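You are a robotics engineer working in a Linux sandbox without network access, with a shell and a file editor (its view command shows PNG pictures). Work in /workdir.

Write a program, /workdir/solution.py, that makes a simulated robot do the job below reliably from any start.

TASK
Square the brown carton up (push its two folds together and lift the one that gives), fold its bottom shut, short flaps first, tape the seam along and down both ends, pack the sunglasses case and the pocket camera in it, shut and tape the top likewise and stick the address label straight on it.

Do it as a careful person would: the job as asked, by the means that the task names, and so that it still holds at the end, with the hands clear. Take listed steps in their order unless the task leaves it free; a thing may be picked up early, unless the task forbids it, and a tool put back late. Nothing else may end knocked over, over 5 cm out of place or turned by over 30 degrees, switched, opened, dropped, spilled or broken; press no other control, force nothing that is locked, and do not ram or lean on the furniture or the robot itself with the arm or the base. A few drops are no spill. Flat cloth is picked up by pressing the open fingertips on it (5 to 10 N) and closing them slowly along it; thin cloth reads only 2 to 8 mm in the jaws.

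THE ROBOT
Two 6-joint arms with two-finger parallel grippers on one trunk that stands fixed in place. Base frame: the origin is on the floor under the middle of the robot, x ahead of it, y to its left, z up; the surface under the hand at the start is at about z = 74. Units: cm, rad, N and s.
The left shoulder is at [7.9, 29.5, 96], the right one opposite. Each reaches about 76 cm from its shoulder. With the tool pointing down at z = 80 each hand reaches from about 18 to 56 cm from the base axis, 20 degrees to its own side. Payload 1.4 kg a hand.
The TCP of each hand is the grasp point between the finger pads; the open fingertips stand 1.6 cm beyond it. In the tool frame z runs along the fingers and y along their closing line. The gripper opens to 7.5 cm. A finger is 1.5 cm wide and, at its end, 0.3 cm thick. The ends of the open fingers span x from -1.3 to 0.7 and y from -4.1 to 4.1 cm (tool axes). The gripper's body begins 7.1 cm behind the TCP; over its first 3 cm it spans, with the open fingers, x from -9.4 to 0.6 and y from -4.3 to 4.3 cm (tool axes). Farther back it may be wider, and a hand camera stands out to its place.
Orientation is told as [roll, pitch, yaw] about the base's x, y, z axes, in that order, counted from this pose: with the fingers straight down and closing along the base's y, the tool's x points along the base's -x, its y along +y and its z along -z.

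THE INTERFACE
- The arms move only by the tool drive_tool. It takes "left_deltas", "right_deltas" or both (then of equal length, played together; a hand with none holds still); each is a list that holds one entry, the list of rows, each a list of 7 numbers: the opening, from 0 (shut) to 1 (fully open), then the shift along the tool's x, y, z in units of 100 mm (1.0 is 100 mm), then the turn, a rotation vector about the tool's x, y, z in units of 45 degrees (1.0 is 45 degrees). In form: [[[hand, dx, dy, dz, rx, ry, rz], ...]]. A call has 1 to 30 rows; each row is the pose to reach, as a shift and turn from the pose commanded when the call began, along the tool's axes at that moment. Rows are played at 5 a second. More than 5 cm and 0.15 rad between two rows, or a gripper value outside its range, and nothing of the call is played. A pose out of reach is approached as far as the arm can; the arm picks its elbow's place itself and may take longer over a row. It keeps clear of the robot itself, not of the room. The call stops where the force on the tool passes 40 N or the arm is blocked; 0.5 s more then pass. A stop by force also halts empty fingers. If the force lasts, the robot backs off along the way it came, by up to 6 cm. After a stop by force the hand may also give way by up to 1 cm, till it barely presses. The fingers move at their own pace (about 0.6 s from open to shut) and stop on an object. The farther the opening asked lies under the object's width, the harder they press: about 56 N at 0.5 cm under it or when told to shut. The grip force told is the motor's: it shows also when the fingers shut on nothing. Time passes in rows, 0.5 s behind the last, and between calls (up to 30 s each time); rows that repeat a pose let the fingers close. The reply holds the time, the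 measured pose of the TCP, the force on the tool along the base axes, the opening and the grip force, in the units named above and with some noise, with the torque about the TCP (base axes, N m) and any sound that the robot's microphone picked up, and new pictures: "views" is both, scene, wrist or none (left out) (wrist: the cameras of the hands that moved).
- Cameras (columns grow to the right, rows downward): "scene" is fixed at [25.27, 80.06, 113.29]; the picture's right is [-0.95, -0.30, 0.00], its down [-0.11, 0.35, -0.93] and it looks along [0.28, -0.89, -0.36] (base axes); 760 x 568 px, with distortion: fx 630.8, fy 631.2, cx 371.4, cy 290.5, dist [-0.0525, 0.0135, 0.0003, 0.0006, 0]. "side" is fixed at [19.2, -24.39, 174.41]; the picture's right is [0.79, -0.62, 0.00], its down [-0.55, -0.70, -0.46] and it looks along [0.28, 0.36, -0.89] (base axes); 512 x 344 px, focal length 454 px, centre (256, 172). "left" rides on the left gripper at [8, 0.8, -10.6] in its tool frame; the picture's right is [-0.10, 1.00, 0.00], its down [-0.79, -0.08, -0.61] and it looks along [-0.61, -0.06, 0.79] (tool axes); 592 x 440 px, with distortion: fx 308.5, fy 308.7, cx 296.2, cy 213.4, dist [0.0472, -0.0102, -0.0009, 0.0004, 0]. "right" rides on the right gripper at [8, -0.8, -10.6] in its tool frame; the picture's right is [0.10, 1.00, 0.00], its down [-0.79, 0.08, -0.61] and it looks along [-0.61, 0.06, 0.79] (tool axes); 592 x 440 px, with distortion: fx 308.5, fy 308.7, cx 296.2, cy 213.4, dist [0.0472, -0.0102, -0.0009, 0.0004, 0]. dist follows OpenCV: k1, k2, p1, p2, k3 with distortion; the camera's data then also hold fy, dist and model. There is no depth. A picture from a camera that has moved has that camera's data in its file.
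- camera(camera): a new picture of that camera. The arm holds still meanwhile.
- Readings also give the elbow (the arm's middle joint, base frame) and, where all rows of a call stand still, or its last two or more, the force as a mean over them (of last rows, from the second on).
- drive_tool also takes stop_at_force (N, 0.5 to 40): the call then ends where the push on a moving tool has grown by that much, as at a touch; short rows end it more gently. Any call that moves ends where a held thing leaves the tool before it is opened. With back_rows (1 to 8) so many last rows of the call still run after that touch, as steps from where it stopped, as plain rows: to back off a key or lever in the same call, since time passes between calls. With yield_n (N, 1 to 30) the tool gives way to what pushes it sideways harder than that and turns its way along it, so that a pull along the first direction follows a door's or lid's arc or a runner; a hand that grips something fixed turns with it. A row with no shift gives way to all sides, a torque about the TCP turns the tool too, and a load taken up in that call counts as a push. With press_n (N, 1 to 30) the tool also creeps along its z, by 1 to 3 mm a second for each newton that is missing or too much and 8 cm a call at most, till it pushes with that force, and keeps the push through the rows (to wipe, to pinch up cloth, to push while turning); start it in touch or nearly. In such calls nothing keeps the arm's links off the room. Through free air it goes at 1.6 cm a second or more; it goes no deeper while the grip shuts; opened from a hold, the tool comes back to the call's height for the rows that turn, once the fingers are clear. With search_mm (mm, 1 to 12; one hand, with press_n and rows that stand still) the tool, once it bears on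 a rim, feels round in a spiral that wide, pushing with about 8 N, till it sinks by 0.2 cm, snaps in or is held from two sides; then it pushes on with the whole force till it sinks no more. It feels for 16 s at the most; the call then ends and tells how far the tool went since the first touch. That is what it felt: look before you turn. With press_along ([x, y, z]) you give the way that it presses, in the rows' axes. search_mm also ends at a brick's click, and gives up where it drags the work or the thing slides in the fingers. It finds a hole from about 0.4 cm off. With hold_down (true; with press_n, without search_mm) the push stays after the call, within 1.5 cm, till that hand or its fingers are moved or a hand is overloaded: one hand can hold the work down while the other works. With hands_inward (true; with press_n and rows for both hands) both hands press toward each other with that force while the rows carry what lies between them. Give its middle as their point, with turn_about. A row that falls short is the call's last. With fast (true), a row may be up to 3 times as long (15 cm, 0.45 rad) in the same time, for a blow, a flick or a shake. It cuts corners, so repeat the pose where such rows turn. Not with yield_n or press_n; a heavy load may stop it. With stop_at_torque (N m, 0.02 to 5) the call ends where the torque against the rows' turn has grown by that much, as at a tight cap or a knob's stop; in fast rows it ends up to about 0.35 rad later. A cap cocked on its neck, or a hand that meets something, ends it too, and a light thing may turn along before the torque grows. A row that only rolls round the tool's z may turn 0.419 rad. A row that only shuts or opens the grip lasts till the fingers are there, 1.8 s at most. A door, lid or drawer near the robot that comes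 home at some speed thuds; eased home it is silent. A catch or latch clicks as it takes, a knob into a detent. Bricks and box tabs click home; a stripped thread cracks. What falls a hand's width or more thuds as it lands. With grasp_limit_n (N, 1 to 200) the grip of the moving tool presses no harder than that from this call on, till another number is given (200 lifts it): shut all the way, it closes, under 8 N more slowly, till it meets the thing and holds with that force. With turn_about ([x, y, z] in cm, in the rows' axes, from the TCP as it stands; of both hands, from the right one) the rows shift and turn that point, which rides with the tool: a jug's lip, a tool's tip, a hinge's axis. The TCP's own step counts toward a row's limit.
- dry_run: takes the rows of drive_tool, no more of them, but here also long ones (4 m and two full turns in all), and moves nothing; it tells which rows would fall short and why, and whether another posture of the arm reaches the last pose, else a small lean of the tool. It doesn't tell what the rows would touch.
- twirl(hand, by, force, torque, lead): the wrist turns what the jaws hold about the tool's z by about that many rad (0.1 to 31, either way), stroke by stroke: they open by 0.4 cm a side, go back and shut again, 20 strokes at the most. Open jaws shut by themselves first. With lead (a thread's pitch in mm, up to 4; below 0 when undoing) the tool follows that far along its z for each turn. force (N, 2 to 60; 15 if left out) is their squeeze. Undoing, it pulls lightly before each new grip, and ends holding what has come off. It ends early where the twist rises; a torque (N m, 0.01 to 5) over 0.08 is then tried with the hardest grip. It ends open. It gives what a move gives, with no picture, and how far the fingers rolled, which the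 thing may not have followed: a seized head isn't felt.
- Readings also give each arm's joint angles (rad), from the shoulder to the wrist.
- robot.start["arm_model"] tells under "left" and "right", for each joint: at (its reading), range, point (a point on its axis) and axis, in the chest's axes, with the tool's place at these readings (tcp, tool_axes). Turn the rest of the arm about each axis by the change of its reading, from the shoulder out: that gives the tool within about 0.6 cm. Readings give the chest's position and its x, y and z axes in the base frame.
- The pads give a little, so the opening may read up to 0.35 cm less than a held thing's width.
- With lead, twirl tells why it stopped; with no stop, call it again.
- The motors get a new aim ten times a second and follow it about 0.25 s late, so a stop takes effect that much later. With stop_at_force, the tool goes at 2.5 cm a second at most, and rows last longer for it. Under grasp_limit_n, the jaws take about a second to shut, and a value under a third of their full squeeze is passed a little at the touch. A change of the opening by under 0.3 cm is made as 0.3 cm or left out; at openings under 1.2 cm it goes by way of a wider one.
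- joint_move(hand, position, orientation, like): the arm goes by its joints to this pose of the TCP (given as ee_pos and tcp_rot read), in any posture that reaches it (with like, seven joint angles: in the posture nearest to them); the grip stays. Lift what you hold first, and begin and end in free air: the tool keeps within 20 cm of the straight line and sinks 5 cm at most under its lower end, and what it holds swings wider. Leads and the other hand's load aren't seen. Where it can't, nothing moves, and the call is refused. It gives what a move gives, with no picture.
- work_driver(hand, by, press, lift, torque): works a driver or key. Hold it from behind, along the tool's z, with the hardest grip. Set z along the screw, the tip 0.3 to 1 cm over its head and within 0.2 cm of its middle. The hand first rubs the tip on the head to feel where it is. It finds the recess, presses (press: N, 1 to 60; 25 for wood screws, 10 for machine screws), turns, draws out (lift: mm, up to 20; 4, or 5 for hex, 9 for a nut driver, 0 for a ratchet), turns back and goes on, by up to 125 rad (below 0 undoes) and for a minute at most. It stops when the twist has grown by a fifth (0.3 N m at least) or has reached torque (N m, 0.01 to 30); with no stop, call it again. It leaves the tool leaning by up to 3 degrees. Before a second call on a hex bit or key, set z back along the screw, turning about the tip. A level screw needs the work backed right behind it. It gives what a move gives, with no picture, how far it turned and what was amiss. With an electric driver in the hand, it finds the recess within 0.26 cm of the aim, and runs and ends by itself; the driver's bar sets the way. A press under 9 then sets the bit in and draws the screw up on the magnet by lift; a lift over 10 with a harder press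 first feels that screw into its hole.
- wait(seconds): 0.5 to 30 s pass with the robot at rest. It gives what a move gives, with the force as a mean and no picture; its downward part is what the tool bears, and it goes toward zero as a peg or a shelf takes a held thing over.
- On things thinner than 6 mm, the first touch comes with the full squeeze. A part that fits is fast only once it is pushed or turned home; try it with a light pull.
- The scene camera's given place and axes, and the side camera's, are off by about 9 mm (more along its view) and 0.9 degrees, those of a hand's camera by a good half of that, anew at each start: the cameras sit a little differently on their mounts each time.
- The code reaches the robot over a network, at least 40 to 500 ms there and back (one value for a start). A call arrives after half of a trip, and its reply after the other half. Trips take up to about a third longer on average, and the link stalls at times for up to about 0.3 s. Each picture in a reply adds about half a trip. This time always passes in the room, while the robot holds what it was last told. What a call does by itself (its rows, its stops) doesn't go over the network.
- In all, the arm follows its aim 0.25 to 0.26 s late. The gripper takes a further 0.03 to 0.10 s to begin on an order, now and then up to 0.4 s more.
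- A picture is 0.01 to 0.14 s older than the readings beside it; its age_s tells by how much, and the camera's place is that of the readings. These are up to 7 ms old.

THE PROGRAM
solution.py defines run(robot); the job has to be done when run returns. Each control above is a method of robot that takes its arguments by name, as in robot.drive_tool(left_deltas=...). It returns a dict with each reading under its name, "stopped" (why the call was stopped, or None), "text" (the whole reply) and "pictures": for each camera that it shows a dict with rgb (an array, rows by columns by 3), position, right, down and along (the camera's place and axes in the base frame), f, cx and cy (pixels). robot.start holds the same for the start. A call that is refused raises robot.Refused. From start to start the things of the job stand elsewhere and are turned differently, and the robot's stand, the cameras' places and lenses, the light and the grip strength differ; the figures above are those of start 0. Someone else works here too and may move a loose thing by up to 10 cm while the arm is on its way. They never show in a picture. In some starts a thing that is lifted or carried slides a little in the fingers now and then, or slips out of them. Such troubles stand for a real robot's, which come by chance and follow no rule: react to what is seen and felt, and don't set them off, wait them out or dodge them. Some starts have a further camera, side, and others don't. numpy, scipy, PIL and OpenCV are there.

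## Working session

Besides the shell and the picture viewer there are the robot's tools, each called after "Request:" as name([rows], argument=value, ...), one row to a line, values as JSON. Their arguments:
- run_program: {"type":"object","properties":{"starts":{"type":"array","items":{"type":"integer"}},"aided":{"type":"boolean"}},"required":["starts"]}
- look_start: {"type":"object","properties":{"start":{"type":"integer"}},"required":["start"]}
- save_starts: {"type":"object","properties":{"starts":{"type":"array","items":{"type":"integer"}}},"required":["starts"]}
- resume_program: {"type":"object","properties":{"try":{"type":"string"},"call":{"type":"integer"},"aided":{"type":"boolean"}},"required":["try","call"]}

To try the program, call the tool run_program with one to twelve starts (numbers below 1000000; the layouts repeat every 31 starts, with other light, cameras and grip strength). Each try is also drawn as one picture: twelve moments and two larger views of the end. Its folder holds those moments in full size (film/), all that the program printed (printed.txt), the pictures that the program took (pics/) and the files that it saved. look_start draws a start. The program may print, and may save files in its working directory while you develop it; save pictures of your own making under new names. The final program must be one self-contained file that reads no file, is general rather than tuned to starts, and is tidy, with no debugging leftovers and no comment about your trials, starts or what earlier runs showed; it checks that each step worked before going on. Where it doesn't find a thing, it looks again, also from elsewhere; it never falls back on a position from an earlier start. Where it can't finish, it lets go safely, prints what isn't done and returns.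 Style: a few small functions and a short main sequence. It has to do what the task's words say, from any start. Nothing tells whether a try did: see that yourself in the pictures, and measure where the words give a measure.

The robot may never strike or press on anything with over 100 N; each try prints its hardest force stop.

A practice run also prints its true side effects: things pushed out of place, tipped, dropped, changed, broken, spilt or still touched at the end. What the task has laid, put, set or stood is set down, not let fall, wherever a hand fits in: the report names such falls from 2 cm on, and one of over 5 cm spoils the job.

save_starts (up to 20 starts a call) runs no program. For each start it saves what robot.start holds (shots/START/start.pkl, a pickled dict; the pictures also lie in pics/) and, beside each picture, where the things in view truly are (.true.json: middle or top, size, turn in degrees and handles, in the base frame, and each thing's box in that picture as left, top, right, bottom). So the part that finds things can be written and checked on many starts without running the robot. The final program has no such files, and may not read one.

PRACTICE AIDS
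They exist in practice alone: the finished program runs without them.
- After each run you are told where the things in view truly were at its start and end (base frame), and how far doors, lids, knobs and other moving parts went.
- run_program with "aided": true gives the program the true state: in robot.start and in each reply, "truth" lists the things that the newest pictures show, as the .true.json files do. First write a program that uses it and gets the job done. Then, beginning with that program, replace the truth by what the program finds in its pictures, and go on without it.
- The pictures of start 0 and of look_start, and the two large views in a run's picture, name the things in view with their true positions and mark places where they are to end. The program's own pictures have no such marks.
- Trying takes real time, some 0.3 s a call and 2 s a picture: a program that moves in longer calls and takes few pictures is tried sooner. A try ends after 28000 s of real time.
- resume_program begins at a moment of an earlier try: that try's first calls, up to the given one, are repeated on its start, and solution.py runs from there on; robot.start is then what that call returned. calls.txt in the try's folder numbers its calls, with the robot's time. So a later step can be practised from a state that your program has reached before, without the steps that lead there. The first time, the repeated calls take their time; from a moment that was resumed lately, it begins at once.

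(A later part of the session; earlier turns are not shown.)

View /workdir/tmp/m.png

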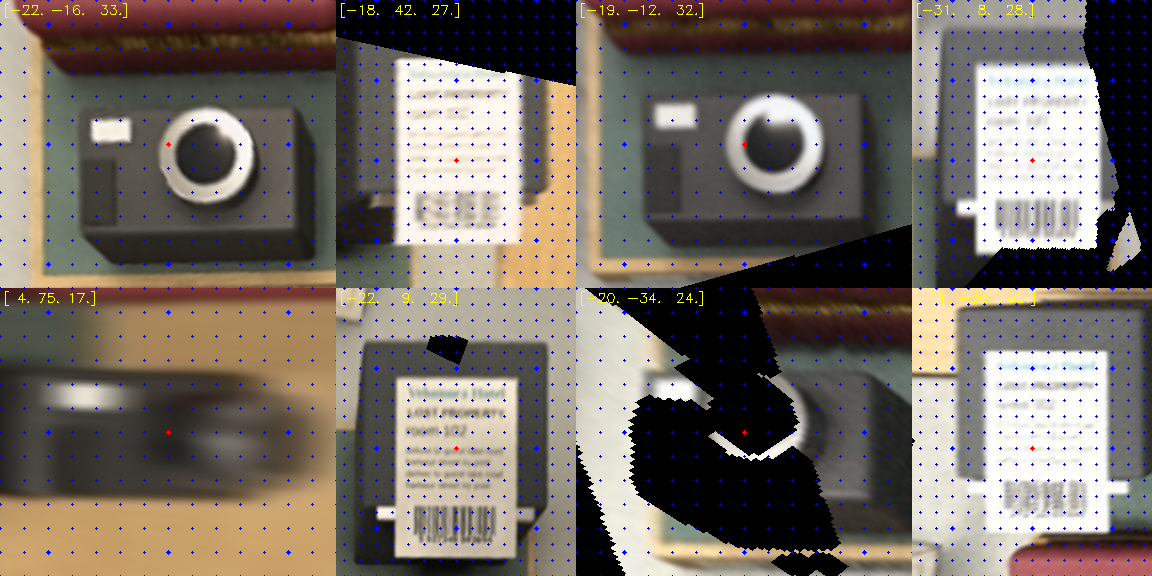

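```bash
cd /workdir && wc -l src/*.py dev/*.py && cat src/a_core.py
```

```text
   401 src/a_core.py
    12 src/b0_things.py
   170 src/b1_sight.py
    61 src/b2_models.py
    66 src/b3_job.py
   335 src/c_steps.py
   150 src/d_taping.py
    78 src/e_packing.py
   144 src/f_label.py
    28 dev/c1.py
    18 dev/c10.py
    42 dev/c2.py
    58 dev/c3.py
    34 dev/c4.py
     7 dev/c5.py
    27 dev/c6.py
    19 dev/c7.py
    14 dev/c8.py
    20 dev/c9.py
    59 dev/col.py
    11 dev/e1.py
    25 dev/e2.py
     8 dev/e3.py
    35 dev/e4.py
    10 dev/e5.py
    32 dev/e6.py
    20 dev/e7.py
    21 dev/e8.py
    33 dev/f1.py
    20 dev/f2.py
    10 dev/f3.py
   122 dev/harness.py
    28 dev/kin.py
   314 dev/lib0.py
     4 dev/m.py
    11 dev/mont.py
    34 dev/p.py
    15 dev/reach.py
     5 dev/t1.py
    19 dev/t2.py
    29 dev/t3.py
    12 dev/t4.py
    24 dev/t5.py
    21 dev/t6.py
    15 dev/t7.py
    27 dev/viz.py
     2 dev/x1.py
    21 dev/x10.py
    34 dev/x2.py
     5 dev/x3.py
     4 dev/x4.py
     7 dev/x5.py
    21 dev/x6.py
     4 dev/x7.py
    18 dev/x8.py
     9 dev/x9.py
  2773 total
"""Make up the brown carton, pack it, tape it shut and label it.

Units are cm, degrees and N, in the robot's base frame.
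"""
import functools
import itertools
import re
from typing import NamedTuple

import cv2
import numpy as np
from scipy.ndimage import map_coordinates
from scipy.spatial.transform import Rotation

X, Y, Z = np.eye(3)
ZERO = np.zeros(3)
TABLE = 74.0


class Trouble(Exception):
    """A step did not work and could not be put right."""


# ---------------------------------------------------------------- geometry

def vec(*parts):
    return np.array(parts, float)


def norm(v):
    return float(np.linalg.norm(v))


def unit(v):
    return np.asarray(v, float) / norm(v)


def cosd(angle):
    return np.cos(np.radians(angle))


def sind(angle):
    return np.sin(np.radians(angle))


def wrap(angle, period=360):
    return (angle + period / 2) % period - period / 2


def heading(v):
    return float(np.degrees(np.arctan2(v[1], v[0])))


def turn(axis, angle):
    x, y, z = axis
    K = np.array([[0, -z, y], [z, 0, -x], [-y, x, 0]])
    return np.eye(3) + sind(angle) * K + (1 - cosd(angle)) * K @ K


def rotvec(R):
    return Rotation.from_matrix(R).as_rotvec()


def matrix(rotation_vector):
    return Rotation.from_rotvec(rotation_vector).as_matrix()


class Frame(NamedTuple):
    """Where a thing is: a point of it and its axes."""
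    p: np.ndarray
    R: np.ndarray

    def at(self, x=0.0, y=0.0, z=0.0):
        return self.p + self.R @ vec(x, y, z)

    def local(self, points):
        return (points - self.p) @ self.R

    def moved(self, x=0.0, y=0.0, z=0.0):
        return Frame(self.at(x, y, z), self.R)

    def turned(self, angle):
        return Frame(self.p, turn(Z, angle) @ self.R)

    def child(self, inner):
        """A frame that is given in this one's axes."""
        return Frame(self.at(*inner.p), self.R @ inner.R)

    def inverse(self):
        return Frame(-self.p @ self.R, self.R.T)

    @property
    def yaw(self):
        return heading(self.R[:, 0])


def level(x, y, z, yaw):
    return Frame(vec(x, y, z), turn(Z, yaw))


def nudge(numbers):
    """A frame from a shift and a rotation vector."""
    return Frame(numbers[:3], matrix(np.radians(numbers[3:])))


def camera_frame(picture):
    return Frame(vec(*picture["position"]), matrix(rotvec(np.column_stack([picture[axis] for axis in ("right", "down", "along")]))))


# ---------------------------------------------------------------- the arms

DOWN = np.diag([-1.0, 1.0, -1.0])
FINGERTIP, WRIST = vec(0, 0, 1.6), vec(-4.4, 0, -16.6)
UPPER_ARM, FOREARM, WRIST_LINK = 26.4, 25.23, 7.4
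JOINT_LOW, JOINT_HIGH = vec(-140, -88, -20, -74.2, -88, -118), vec(140, 118, 161, 101.8, 88, 118)
JOINT_STIFFNESS = vec(140, 140, 140, 17.5, 17.5, 17.5)    # N cm per degree
ERROR_SPREAD = vec(0.6, 0.4, 0.5, 2, 1.2, 3, *[0.6] * 3, *[0.35] * 6)    # joint offsets, the arm's shift, the camera's shift and turn
WIDE = 7.5
DECK = (level(0, 0, 77, 0), vec(16, 60, 10))    # what the arms stand on
SHOULDERS = [(level(6, y, 100, 0), vec(6, 6, 14)) for y in (-30, 30)]


class Way(NamedTuple):
    """A pose for a hand's working point, with the jaws' opening and the force to push with."""
    p: np.ndarray
    R: np.ndarray
    grip: float = None
    push: np.ndarray = ZERO

    def shifted(self, by):
        return self._replace(p=self.p + by)

    def jaws(self, grip):
        return self._replace(grip=grip)

    def pushing(self, push):
        return self._replace(push=push)


def tool(azimuth, lean, roll=0.0):
    """Tool axes with the fingers leaning from straight down to point toward an azimuth."""
    return turn(Z, azimuth) @ turn(Y, -lean) @ turn(Z, roll) @ DOWN


def shoulder(side):
    return vec(6, 30 * side, 96)


def arm_joints(side, tcp, R):
    """Joint angles for a pose, and by about how many degrees it lies within the arm's range."""
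    wrist = tcp + R @ WRIST - shoulder(side)
    swing = heading(wrist)
    M = turn(Z, -swing) @ R @ DOWN
    pitch, roll = heading((M[2, 2], M[0, 2])), heading((M[1, 1], M[1, 0]))
    lean = -np.degrees(np.arcsin(np.clip(M[1, 2], -1, 1)))
    out, up = norm(wrist[:2]) - 2 + WRIST_LINK * sind(pitch), wrist[2] + WRIST_LINK * cosd(pitch)
    span = np.hypot(out, up)
    elbow = np.degrees(np.arccos(np.clip((span ** 2 - UPPER_ARM ** 2 - FOREARM ** 2) / (2 * UPPER_ARM * FOREARM), -1, 1)))
    lift = heading((up, out)) - heading((UPPER_ARM + FOREARM * cosd(elbow), FOREARM * sind(elbow)))
    q = vec(swing, lift, elbow, pitch + 180 - lift - elbow, lean, roll)
    return q, min((q - JOINT_LOW).min(), (JOINT_HIGH - q).min(), 4 * (UPPER_ARM + FOREARM - span))


def arm_chain(side, q):
    """The pose for joint angles, with a point on each joint's axis and the axes."""
    A = turn(Z, q[0])
    points = [shoulder(side), shoulder(side) + 2 * A[:, 0]]
    for length, slope in zip((UPPER_ARM, FOREARM, WRIST_LINK), np.cumsum(q[1:4])):
        points.append(points[-1] + length * A @ turn(Y, slope)[:, 2])
    B = A @ turn(Y, q[1:4].sum() - 180)
    C = B @ turn(X, q[4])
    R = C @ turn(Z, q[5]) @ DOWN
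    axes = [Z, A[:, 1], A[:, 1], A[:, 1], B[:, 0], C[:, 2]]
    return points[-1] - R @ WRIST, R, np.array(points + points[-1:]), np.array(axes)


def beads(start, end, radius, count):
    return np.column_stack([np.linspace(start, end, count), np.full(count, radius)])


def hand_beads(side, opening):
    """Balls (x, y, z, radius in tool axes) that fill the gripper, its camera and the wrist."""
    parts = [beads((-4.4, 0, -10), (-4.4, 0, -19), 3.0, 4), beads((1, 0, -10), (8, 0, -11), 1.0, 4),
             [(8.4, 0.8 * side, -11.2, 1.8)], beads((-8, 0, -7.2), (-0.8, 0, -7.2), 1.4, 4)]
    for s in (-1, 1):
        plate, finger = s * max(3.1, opening / 2 + 1.3), s * (opening / 2 + 0.2)
        parts += [beads((-8, plate, -7.2), (-0.8, plate, -7.2), 1.4, 4),
                  beads((-0.3, finger, 0), (-0.5, finger + 0.5 * s, -5), 0.6, 4),
                  beads((-1.9, finger, 0), (-8.4, finger + 0.5 * s, -5.5), 0.6, 6)]
    return np.vstack(parts)


def clearance(balls, blocks):
    """The least distance from balls to blocks, each a frame and its half sizes."""
    least = np.inf
    for frame, half in blocks:
        d = np.abs(frame.local(balls[:, :3])) - half
        least = min(least, (np.linalg.norm(d.clip(0), axis=1) + d.max(1).clip(None, 0) - balls[:, 3]).min())
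    return least


def gap_between(balls, others):
    return (np.linalg.norm(balls[:, None, :3] - others[:, :3], axis=2) - balls[:, 3:] - others[:, 3]).min()


class Hand:
    """One arm: what it reads, what it was last told, and the point of it that does the work."""

    def __init__(self, rig, name, side):
        self.rig, self.name, self.side = rig, name, side
        self.point, self.load, self.load_at = FINGERTIP, 0.0, ZERO
        self.way, self.aside = Way(ZERO, DOWN, WIDE), False
        self.errors = np.zeros(len(ERROR_SPREAD))
        self.grey = None    # the table as the hand's camera shows it
        self.read(rig.robot.start)
        self.mount = self.reading.inverse().child(camera_frame(rig.robot.start["pictures"][name]))
        self.resync()

    @property
    def other(self):
        return self.rig.hands[self.side > 0]

    def read(self, reply):
        self.reading = Frame(vec(*reply[self.name + "_ee_pos"]), Rotation.from_euler("xyz", reply[self.name + "_tcp_rot"]).as_matrix() @ DOWN)
        self.tcp, self.R = self.bent(self.reading, self.errors[:6], self.errors[6:9])
        self.opening = reply[self.name + "_gripper_width"]

    def bent(self, pose, angles, shift):
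        """A pose of the tool after each joint has turned a little and the whole arm has shifted."""
        q = arm_joints(self.side, *pose)[0]
        (p0, R0), (p1, R1) = arm_chain(self.side, q)[:2], arm_chain(self.side, q + angles)[:2]
        return Frame(pose.p + p1 - p0 + shift, R1 @ R0.T @ pose.R)

    def camera(self, reading, errors):
        """Where the hand's camera truly is at a reading of the tool."""
        return self.bent(reading, errors[:6], errors[6:9]).child(self.mount).child(nudge(errors[9:]))

    def look(self):
        return View(self, self.rig.call("camera", camera=self.name)["pictures"][self.name])

    @property
    def p(self):
        return self.tcp + self.R @ self.point

    def resync(self):
        """After a stop the robot counts from where the hand is."""
        self.sent, self.bias = self.reading, ZERO
        self.way = Way(self.p, self.R, self.way.grip)

    def work_with(self, point=FINGERTIP, load=0.0, load_at=ZERO):
        """From now on ways are for this point (tool axes), and the arm bears this load."""
        self.way = self.way.shifted(self.way.R @ (point - self.point))
        self.point, self.load, self.load_at = point, load, load_at

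    def joints(self, way):
        return arm_joints(self.side, way.p - way.R @ self.point, way.R)

    def balls(self, way):
        """Balls that fill the hand at a way, and the wrist's motor that stands out behind it."""
        balls = hand_beads(self.side, way.grip or 0.0)
        _, _, points, axes = arm_chain(self.side, self.joints(way)[0])
        return np.vstack([np.column_stack([(balls[:, :3] - self.point) @ way.R.T + way.p, balls[:, 3]]),
                          beads(points[4] + 3 * axes[4], points[4] + 7.6 * axes[4], 2.9, 3)])

    def ease(self, ways, blocks=()):
        """1 if the ways are well in reach and clear of the blocks, under 0 if they are not at all."""
        return min(1.0, *(min(self.joints(w)[1] / 10, clearance(self.balls(w), blocks)) for w in ways))

    def command(self, way):
        """The pose to ask for, so that the soft joints come to rest at the way and push as it says."""
        tcp, R, points, axes = arm_chain(self.side, self.joints(way)[0])
        torque = np.cross(axes, tcp + R @ self.point - points) @ way.push
        torque += np.cross(axes, tcp + R @ self.load_at - points) @ Z * self.load
        return self.bent(Frame(way.p - way.R @ self.point, way.R), torque / JOINT_STIFFNESS - self.errors[:6], self.bias - self.errors[6:9])

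    def between(self, a, b, share, by_joints):
        if by_joints:
            tcp, R = arm_chain(self.side, (1 - share) * self.joints(a)[0] + share * self.joints(b)[0])[:2]
            return Way(tcp + R @ self.point, R, b.grip)
        R = a.R @ matrix(share * rotvec(a.R.T @ b.R))
        return Way(a.p + share * (b.p - a.p), R, b.grip, a.push + share * (b.push - a.push))

    def rows_needed(self, a, b, step, by_joints):
        poses = [self.command(self.between(a, b, share, by_joints)) for share in np.linspace(0, 1, 5)]
        rates = [max(norm(p - p0) / step, norm(rotvec(R0.T @ R)) / 0.13) for (p0, R0), (p, R) in zip(poses, poses[1:])]
        return max(1, int(np.ceil(4 * max(rates))))

    def send(self, poses):
        """The poses as rows, which count from the pose that was sent last."""
        (p0, R0), self.sent = self.sent, poses[-1][:2]
        return [[[float(grip / WIDE), *(R0.T @ (p - p0) / 10).tolist(), *(rotvec(R0.T @ R) * 4 / np.pi).tolist()] for p, R, grip in poses]]

    def lag(self):
        """How far the hand is behind its way in the direction it pushes in."""
        return float((self.way.p - self.p) @ unit(self.way.push))

    def miss(self):
        """By how much the hand is off its way, leaving out the direction it pushes in."""
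        return self.way.p - self.p - (self.lag() * unit(self.way.push) if self.way.push.any() else ZERO)

    def move(self, *ways, **options):
        return self.rig.move({self: list(ways)}, **options)

    def settle(self, way, **options):
        return self.rig.settle({self: way}, **options)

    def set_jaws(self, grip, **options):
        return self.move(self.way.jaws(grip), hold=2, **options)


class Rig:
    """Both arms, moved along ways."""

    def __init__(self, robot):
        self.robot, self.heard = robot, ""
        self.left, self.right = self.hands = Hand(self, "left", 1), Hand(self, "right", -1)

    def call(self, name, **arguments):
        reply = getattr(self.robot, name)(**arguments)
        self.heard += f" {reply.get('heard') or ''}"
        if "left_ee_pos" in reply:
            for hand in self.hands:
                hand.read(reply)
        return reply

    def move(self, plans, step=3.5, hold=0, steer=0.0, by_joints=False, **options):
        """Play each hand's ways together. With steer, that share of the miss is made up for from then on."""
        plans = {hand: [ways] if isinstance(ways, Way) else ways for hand, ways in plans.items()}
        rows = {hand: [] for hand in plans}
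        for k in range(max(map(len, plans.values()))):
            goals = {hand: ways[min(k, len(ways) - 1)] for hand, ways in plans.items()}
            goals = {hand: way.jaws(hand.way.grip) if way.grip is None else way for hand, way in goals.items()}
            count = max(hand.rows_needed(hand.way, goal, step, by_joints) for hand, goal in goals.items())
            for hand, goal in goals.items():
                rows[hand] += [hand.between(hand.way, goal, (i + 1) / count, by_joints) for i in range(count)]
                hand.way = goal
        went = self.play({hand: ways + ways[-1:] * hold for hand, ways in rows.items()}, options)
        for hand in plans:
            hand.bias = np.clip(hand.bias + steer * hand.miss(), -3, 3)
        return went

    def play(self, rows, options):
        rows = {hand: self.within_limits(hand, ways) for hand, ways in rows.items()}
        length = max(map(len, rows.values()))
        for first in range(0, length, 30):
            parts = {hand: (poses + poses[-1:] * length)[first:min(first + 30, length)] for hand, poses in rows.items()}
            reply = self.call("drive_tool", **{hand.name + "_deltas": hand.send(part) for hand, part in parts.items()}, **options)
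            fell_short = re.search(r"out of reach.*?row (\d+)", reply["text"])
            for hand, part in parts.items():
                if reply["stopped"] or fell_short:
                    hand.resync()
                if fell_short and not reply["stopped"]:
                    hand.sent = part[int(fell_short[1]) - 1][:2]
            if reply["stopped"] or fell_short:
                return False
        return True

    @staticmethod
    def within_limits(hand, ways):
        """The poses to send for these ways, with more put in where a step would be too long."""
        poses, (p0, R0) = [], hand.sent
        for way in ways:
            p, R = hand.command(way)
            swing = rotvec(R0.T @ R)
            count = int(max(norm(p - p0) / 4.8, norm(swing) / 0.145)) + 1
            poses += [(p0 + (p - p0) * i / count, R0 @ matrix(swing * i / count), way.grip) for i in range(1, count + 1)]
            p0, R0 = p, R
        return poses

    def settle(self, goals, within=0.2, tries=3, **options):
        """Go to the ways and correct until the readings agree with them."""
        for _ in range(tries):
            if not self.move(goals, hold=1, steer=0.8, **options):
                return False
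            if all(norm(hand.miss()) < within for hand in goals):
                break
        return True

    def travel(self, plans):
        """A long way through free air."""
        for hand in plans:
            hand.bias = ZERO
        if not self.move(plans, by_joints=True):
            raise Trouble("an arm was stopped on its way")
        for hand in plans:
            if not hand.load and (norm(hand.miss()) > 1 or norm(rotvec(hand.R.T @ hand.way.R)) > 0.05):
                self.call("wait", seconds=1)
                hand.resync()


def easiest(options, ease):
    """The first of the options that is easy enough, or else the easiest."""
    best, best_ease = None, -np.inf
    for option in options:
        value = ease(*option)
        if value > best_ease:
            best, best_ease = option, value
        if value >= 1:
            break
    return best
```

```bash
cd /workdir && cat src/b0_things.py src/b1_sight.py
```

```text
# ---------------------------------------------------------------- the things

LONG, SHORT, HIGH, FLAP, BOARD = 20.0, 14.0, 10.1, 7.0, 0.35    # the carton
CARTON = vec(SHORT / 2 + BOARD, LONG / 2 + BOARD, HIGH / 2 + BOARD)
TRAY_TOP, TRAY = TABLE + 1.2, vec(16.5, 8.5, 0.6)
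SIZES = {"case": vec(5.2, 14, 3.8), "camera": vec(5.6, 9.6, 3.4)}
LABEL_LENGTH, LABEL_WIDTH, LABEL_HEIGHT = 11.4, 7.6, TRAY_TOP + 7.5
ROLL, ROLLER, HANDLE = vec(4.1, 1.0, 0), vec(14.2, -5.1, 0), vec(-6, -1.7, -0.8)    # on the tape gun
ROLLER_RADIUS, GUN_HEIGHT, GUN_WEIGHT = 1.15, TRAY_TOP + 2.9, 4.9
TAPING_YAW = -42.0


# ---------------------------------------------------------------- seeing

# Each colour is a line between two shades (log red/green, log blue/green), a width, and a range of log brightness against the table's.
COLOURS = {"card": ((0.20, -0.42), (0.38, -0.80), 0.19, -1.7, 1), "tape": ((0.42, -1.02), (0.72, -1.60), 0.25, -2.2, 1),
           "red": ((0.70, 0.10), (1.30, 0.25), 0.35, -2.6, 1), "blue": ((-0.35, 0.36), (-0.65, 0.60), 0.27, -2.0, 1),
           "green": ((-0.20, -0.08), (-0.36, -0.10), 0.15, -1.7, 1), "white": ((-0.02, 0.02), (0.02, -0.02), 0.16, -0.7, 1),
           "dark": ((-0.02, 0.02), (0.04, -0.06), 0.16, -5, -0.85)}
FINGERS = np.array([(0, 440), (0, 320), (185, 155), (235, 155), (235, 325), (345, 325), (345, 150), (400, 150), (592, 320), (592, 440)])


def soft(value):
    """A smooth step from 0 to 1 where the value turns positive."""
    return 0.5 + 0.5 * np.tanh(value)


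def sample(image, pixels):
    """The values of an image at pixels (column, row), and 0 outside it."""
    return map_coordinates(image, (pixels[..., 1], pixels[..., 0]), order=1)


class Part(NamedTuple):
    """A convex piece of a thing."""
    colour: str
    corners: np.ndarray


def corners_of(parts):
    return np.vstack([part.corners for part in parts])


class Edges(NamedTuple):
    """Points on an outline, as mixes of the parts' corners, and where a picture shows them."""
    mix: np.ndarray
    normal: np.ndarray
    pixel: np.ndarray
    weight: np.ndarray
    in_sight: np.ndarray

    def misses(self, view, corners):
        return ((view.project(self.mix @ corners) - self.pixel) * self.normal).sum(1) * self.weight

    def agreeing(self, view, corners):
        """Which share of the outline lies on the edges, if enough of it is in sight."""
        hits = (self.weight > 0) & (abs(self.misses(view, corners)) < 1.6)
        return hits @ self.in_sight / max(self.in_sight.sum(), 0.6 * len(hits), 1)


class View:
    """A picture from a hand's camera, free of distortion and of colour cast, with the place it was taken from."""

    def __init__(self, hand, picture):
        self.hand, self.reading = hand, camera_frame(picture).child(hand.mount.inverse())
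        self.camera, self.maps = hand.camera(self.reading, hand.errors), {}
        self.focal, self.centre = vec(picture["f"], picture.get("fy", picture["f"])), vec(picture["cx"], picture["cy"])
        lens = np.column_stack([np.diag(self.focal), self.centre]).tolist() + [[0, 0, 1]]
        self.rgb = cv2.undistort(np.asarray(picture["rgb"], np.uint8), np.array(lens), vec(*picture.get("dist", [0] * 5)))
        levels = np.log(cv2.GaussianBlur(self.rgb.astype(np.float32), (0, 0), 0.7) + 3)
        shade, light = levels[..., ::2] - levels[..., 1:2], levels[..., 1]
        if hand.grey is None:
            pale = (light > np.percentile(light, 60)) & (np.abs(shade).max(2) < 0.25)
            hand.grey = np.median(shade[pale], 0), np.median(light[pale])
        self.shade, self.light = shade - hand.grey[0], light - hand.grey[1]
        fingers = cv2.fillPoly(np.zeros(light.shape, np.uint8), [FINGERS], 1) & (self.light < -0.6)
        self.clear = cv2.erode(np.float32(self.rgb.any(2) & ~fingers.astype(bool)), np.ones((5, 5)))

    def likeness(self, colour):
        if colour not in self.maps:
            a, b, width, darkest, lightest = map(np.float32, COLOURS[colour])
            share = ((self.shade - a) @ (b - a) / ((b - a) @ (b - a))).clip(0, 1)
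            off = np.linalg.norm(self.shade - a - share[..., None] * (b - a), axis=2)
            self.maps[colour] = soft(3 - 3 * off / width) * soft(6 * (self.light - darkest)) * soft(6 * (lightest - self.light))
        return self.maps[colour]

    def project(self, points):
        local = self.camera.local(points)
        return self.centre + self.focal * local[..., :2] / local[..., 2:].clip(1.5)

    def share(self, colour, points):
        """How many of the points show a colour, and how many are in sight."""
        pixels = self.project(points)
        in_sight = sample(self.clear, pixels)
        return vec((sample(self.likeness(colour), pixels) * in_sight).sum(), in_sight.sum())

    def outline(self, parts, colour, spacing):
        """Points along the outline of the parts of a colour, as mixes of corners, and their outward normals."""
        corners, mixes, normals, first = corners_of(parts), [], [], 0
        pixels, single, covered = self.project(corners), np.eye(len(corners)), np.zeros(self.light.shape, np.uint8)
        for part in parts:
            if part.colour == colour:
                ring = first + cv2.convexHull(np.float32(pixels[first:first + len(part.corners)]), returnPoints=False)[:, 0]
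                cv2.fillConvexPoly(covered, np.int32(16 * pixels[ring]), 1, shift=4)
                for a, b in zip(ring, np.roll(ring, -1)):
                    count = int(norm(corners[b] - corners[a]) / spacing + 0.7)
                    shares = (np.arange(count)[:, None] + 0.5) / max(count, 1)
                    mixes.append((1 - shares) * single[a] + shares * single[b])
                    normals += [unit((pixels[b] - pixels[a])[::-1] * (1, -1))] * count
            first += len(part.corners)
        mix, normal = np.vstack(mixes), np.reshape(normals, (-1, 2))
        outer = sample(np.float32(covered), self.project(mix @ corners) + 2.5 * normal) < 0.3
        return mix[outer], normal[outer]

    def agreement(self, parts, shifts):
        """For each shift of the parts, how much of their outline has their colour inside it and not outside."""
        total = 0
        for colour in {part.colour for part in parts}:
            mix, normal = self.outline(parts, colour, 1.6)
            pixels, likeness = self.project(mix @ corners_of(parts) + shifts[:, None]), cv2.blur(self.likeness(colour), (5, 5))
            inside, outside = sample(likeness, pixels - 6 * normal), sample(likeness, pixels + 6 * normal)
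            total = total + ((inside * (1.3 - outside) - 0.3) * sample(self.clear, pixels + 6 * normal)).sum(1)
        return total

    def edges(self, parts, reach):
        """Where, within some pixels of the parts' outline, their colour ends."""
        found, steps = [], np.arange(-reach - 2, reach + 2.1, 0.5)
        for colour in {part.colour for part in parts}:
            mix, normal = self.outline(parts, colour, 0.7)
            pixel, offsets = self.project(mix @ corners_of(parts)), steps[4:-4]
            inside, clear = (sample(image, pixel[:, None] + steps[:, None] * normal[:, None]) for image in (self.likeness(colour), self.clear))
            fall = (inside[:, :-8] - inside[:, 8:]).clip(0) * clear[:, 8:]
            best = (fall * np.exp(-0.5 * (offsets / reach) ** 2)).argmax(1)
            slope = (inside[:, 3:-5] - inside[:, 5:-3]).clip(0) * (abs(offsets - offsets[best, None]) <= 2) + 1e-9
            strength = fall[np.arange(len(best)), best]
            found.append((mix, normal, pixel + (slope @ offsets / slope.sum(1))[:, None] * normal, strength * (strength > 0.35), clear.min(1)))
        return Edges(*map(np.concatenate, zip(*found)))


def solve(misses, start, guess, spread, scale, rounds=2):
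    """The numbers that make the misses least, keeping within about spread of the guess and making light of misses over scale."""
    numbers, spread = np.array(start, float), np.array(spread, float)
    for _ in range(rounds):
        now, step = misses(numbers), np.zeros(len(numbers))
        slopes = np.column_stack([(misses(numbers + 1e-3 * change) - now) * 1e3 for change in np.diag(spread)])
        for _ in range(4):
            trust = slopes.T / (scale ** 2 + (now + slopes @ step) ** 2)
            step = -np.linalg.solve(trust @ slopes + np.eye(len(step)), trust @ now + (numbers - guess) / spread)
        numbers = numbers + step * spread
    return numbers


def fit(scene, guess, spread, views, reaches=(12, 8, 5, 3, 3)):
    """Change a scene's numbers until its outline lies on the edges in the views. Tells them, and which share of it does in each view."""
    numbers = guess
    for reach in reaches:
        edges = [view.edges(scene(numbers), reach) for view in views]

        def misses(trial):
            corners = corners_of(scene(trial))
            return np.concatenate([found.misses(view, corners) for found, view in zip(edges, views)])
        numbers = solve(misses, numbers, guess, spread, reach / 4)
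    corners = corners_of(scene(numbers))
    return numbers, vec(*(found.agreeing(view, corners) for found, view in zip(edges, views)))


def search(model, guess, views, span, turns):
    """The frame within a span of the guess, and turned by one of the turns, where a model agrees best with the views."""
    shifts = np.array(list(itertools.product(np.arange(-span, span + 0.1), np.arange(-span, span + 0.1), [0])))
    scores = np.array([sum(view.agreement(model(guess.turned(angle)), shifts) for view in views) for angle in turns])
    angle, shift = np.unravel_index(scores.argmax(), scores.shape)
    return Frame(guess.p + shifts[shift], guess.turned(turns[angle]).R)


def locate(model, guess, views, span, turns, shape=(), slack=()):
    """Where a thing stands level near a guess, its shape's numbers, and how much of its outline the best view shows there."""
    def place(numbers):
        return level(*numbers[:2], guess.p[2], numbers[2])
    rough = search(lambda frame: model(frame, *shape), guess, views, span, turns)
    numbers, shares = fit(lambda numbers: model(place(numbers), *numbers[3:]), np.r_[rough.p[:2], rough.yaw, shape], np.r_[1, 1, 3, slack], views)
    return place(numbers), numbers[3:], shares.max()
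```

```bash
cd /workdir && cat src/b2_models.py src/b3_job.py
```

```text
# ---------------------------------------------------------------- what the things look like

def block(colour, frame, xs, ys, zs):
    return Part(colour, frame.p + np.array(list(itertools.product(xs, ys, zs))) @ frame.R.T)


def disc(colour, frame, radius, zs):
    return Part(colour, np.array([frame.at(radius * cosd(angle), radius * sind(angle), z) for angle in range(0, 360, 15) for z in zs]))


def rounded(colour, frame, size, bevel):
    corners = [block(colour, frame, *np.outer(size / 2 - bevel * (1 - axis), (-1, 1))).corners for axis in (X, Y, Z)]
    return Part(colour, np.vstack(corners))


def flat_parts(flat):
    """The flat carton's two layers. Its frame lies under the middle of the front wall."""
    def panel(y, z, slope, width, half, layer):
        frame = Frame(flat.at(0, y, z), flat.R @ turn(X, -slope))
        return [block("card", frame, (-half, half), (-width, 0), layer),
                block("card", frame, (-half - FLAP, half + FLAP), (BOARD - width, -BOARD), layer)]
    under, over, raised = (-BOARD, 0), (0, BOARD), BOARD + SHORT * sind(2)
    return (panel(LONG / 2, BOARD, 0, LONG, HIGH / 2, under) + panel(-LONG / 2, BOARD, 2, SHORT, HIGH / 2 - BOARD, under)
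            + panel(LONG / 2, BOARD, 2, SHORT, HIGH / 2 - BOARD, over) + panel(LONG / 2 - SHORT, raised, 0, LONG, HIGH / 2, over))


def carton_parts(box, foot, shear, *angles):
    """The upright carton. Its frame lies amid the upper hinges; the angles are its left, right, far and near flap's."""
    across = turn(Z, shear)
    slant = np.column_stack([across[:, 0], Y, Z])
    parts = [block("card", Frame(box.p, box.R @ slant), (-CARTON[0], CARTON[0]), (-CARTON[1], CARTON[1]), (-HIGH - min(foot, FLAP - BOARD), -BOARD / 2))]
    sides = [(across @ turn(Z, 90 * end), end * LONG / 2 * Y - BOARD * Z, SHORT) for end in (1, -1)]
    sides += [(turn(Z, 90 - 90 * end), end * SHORT / 2 * across[:, 0], LONG) for end in (1, -1)]
    for (outward, hinge, width), angle in zip(sides, angles):
        flap = box.child(Frame(hinge, outward @ turn(Y, -angle)))
        parts.append(block("card", flap, (0, BOARD), (BOARD - width / 2, width / 2 - BOARD), (0, FLAP)))
    return parts


def lying_parts(tube, foot, shear, *angles):
    """The carton on its side with its upper end toward the robot. The frame lies under the middle of its walls."""
    return carton_parts(Frame(tube.at(-HIGH / 2, 0, BOARD + SHORT / 2 * cosd(shear)), tube.R @ turn(Y, -90)), foot, shear, *angles)


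def gun_parts(gun):
    return [block("blue", gun, (-15.35, -2.5), (-2.8, -0.6), (-1.6, 1.6)), disc("blue", gun.moved(*ROLL), 3.8, (2.4,)),
            disc("tape", gun.moved(*ROLL), 5.3, (-2.4, 2.4))]


def tray_parts(tray):
    return [block("green", tray, (-15.8, 15.8), (-7.8, 7.8), (TRAY[2],))]


def item_parts(name, item):
    return [rounded({"case": "red", "camera": "dark"}[name], item, SIZES[name], {"case": 0.6, "camera": 0.25}[name])]


def label_parts(label):
    return [block("white", label, (-LABEL_LENGTH / 2, LABEL_LENGTH / 2), (-LABEL_WIDTH / 2, LABEL_WIDTH / 2), (0,))]


# ---------------------------------------------------------------- finding the things

def viewing_way(point, azimuth, slant, distance, roll=0.0):
    """A pose that has a point in the free half of the hand's picture."""
    sight = tool(azimuth, slant, roll)
    R = sight @ turn(Y, 17)
    return Way(point - distance * sight[:, 2] + R @ vec(-8, 0, 12.2), R, WIDE)


def safe_to_look(hand, way, height=92):
    """Whether a hand can go to a way, over the things on the table and away from the robot itself."""
    q, margin = hand.joints(way)
    if margin < 9 or q[2] > 116:
        return False
    balls = hand.balls(way)
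    return ((balls[:, 2] - balls[:, 3]).min() > height and balls[:, 0].max() < 56 and clearance(balls, SHOULDERS) > 2
            and gap_between(balls, hand.other.balls(hand.other.way)) > 6)


def varied_viewpoints(hand, point, count):
    """Poses to see a point from that differ as much as they can in every joint, in the order of the wrist's roll."""
    options = itertools.product(range(-180, 180, 20), (20, 35, 50, 62), (36, 46), (-90, -45, 0, 45, 90))
    ways = [way for way in (viewing_way(point, *option) for option in options) if safe_to_look(hand, way)]
    angles = np.array([hand.joints(way)[0] for way in ways])
    scaled, chosen = angles / angles.std(0), [0]
    while len(chosen) < count:
        chosen.append(np.linalg.norm(scaled[:, None] - scaled[chosen], axis=2).min(1).argmax())
    return [ways[k] for k in sorted(chosen, key=lambda k: angles[k, 5])]


def take_views(rig, hands):
    rig.call("wait", seconds=0.6)
    return [hand.look() for hand in hands]


def calibrate(rig, views, flat):
    """Work out the arms' errors from views of the flat carton. Tells where it lies and how well each view agrees."""
    def sighting(view):
        """The carton's edges in one view, wherever the arm's errors have put them."""
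        rough = search(flat_parts, flat, [view], 7, range(-12, 13, 3))

        def scene(numbers):
            return flat_parts(rough.child(nudge(numbers)))
        return view.edges(scene(fit(scene, np.zeros(6), (2, 2, 1, 3, 3, 3), [view])[0]), 3)

    def scene(numbers):
        for view in views:
            view.camera = view.hand.camera(view.reading, numbers[3:].reshape(2, -1)[int(view.hand.side < 0)])
        return corners_of(flat_parts(level(*numbers[:2], TABLE, numbers[2])))

    def misses(numbers):
        corners = scene(numbers)
        return np.concatenate([found.misses(view, corners) for found, view in zip(edges, views)])
    spread = np.r_[10, 10, 20, ERROR_SPREAD, ERROR_SPREAD] / 4    # edge points share their errors, so they count for less
    numbers = guess = np.r_[flat.p[:2], flat.yaw, np.zeros(len(spread) - 3)]
    edges = [sighting(view) for view in views]
    for scale in (20, 6, 2, 0.7, 0.7):
        numbers = solve(misses, numbers, guess, spread, scale, rounds=1)
        corners, flat = scene(numbers), level(*numbers[:2], TABLE, numbers[2])
        if scale <= 2:
            edges = [view.edges(flat_parts(flat), 3 + scale) for view in views]
    for hand, errors in zip(rig.hands, numbers[3:].reshape(2, -1)):
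        hand.errors = errors
    return flat, vec(*(found.agreeing(view, corners) for found, view in zip(edges, views)))
```

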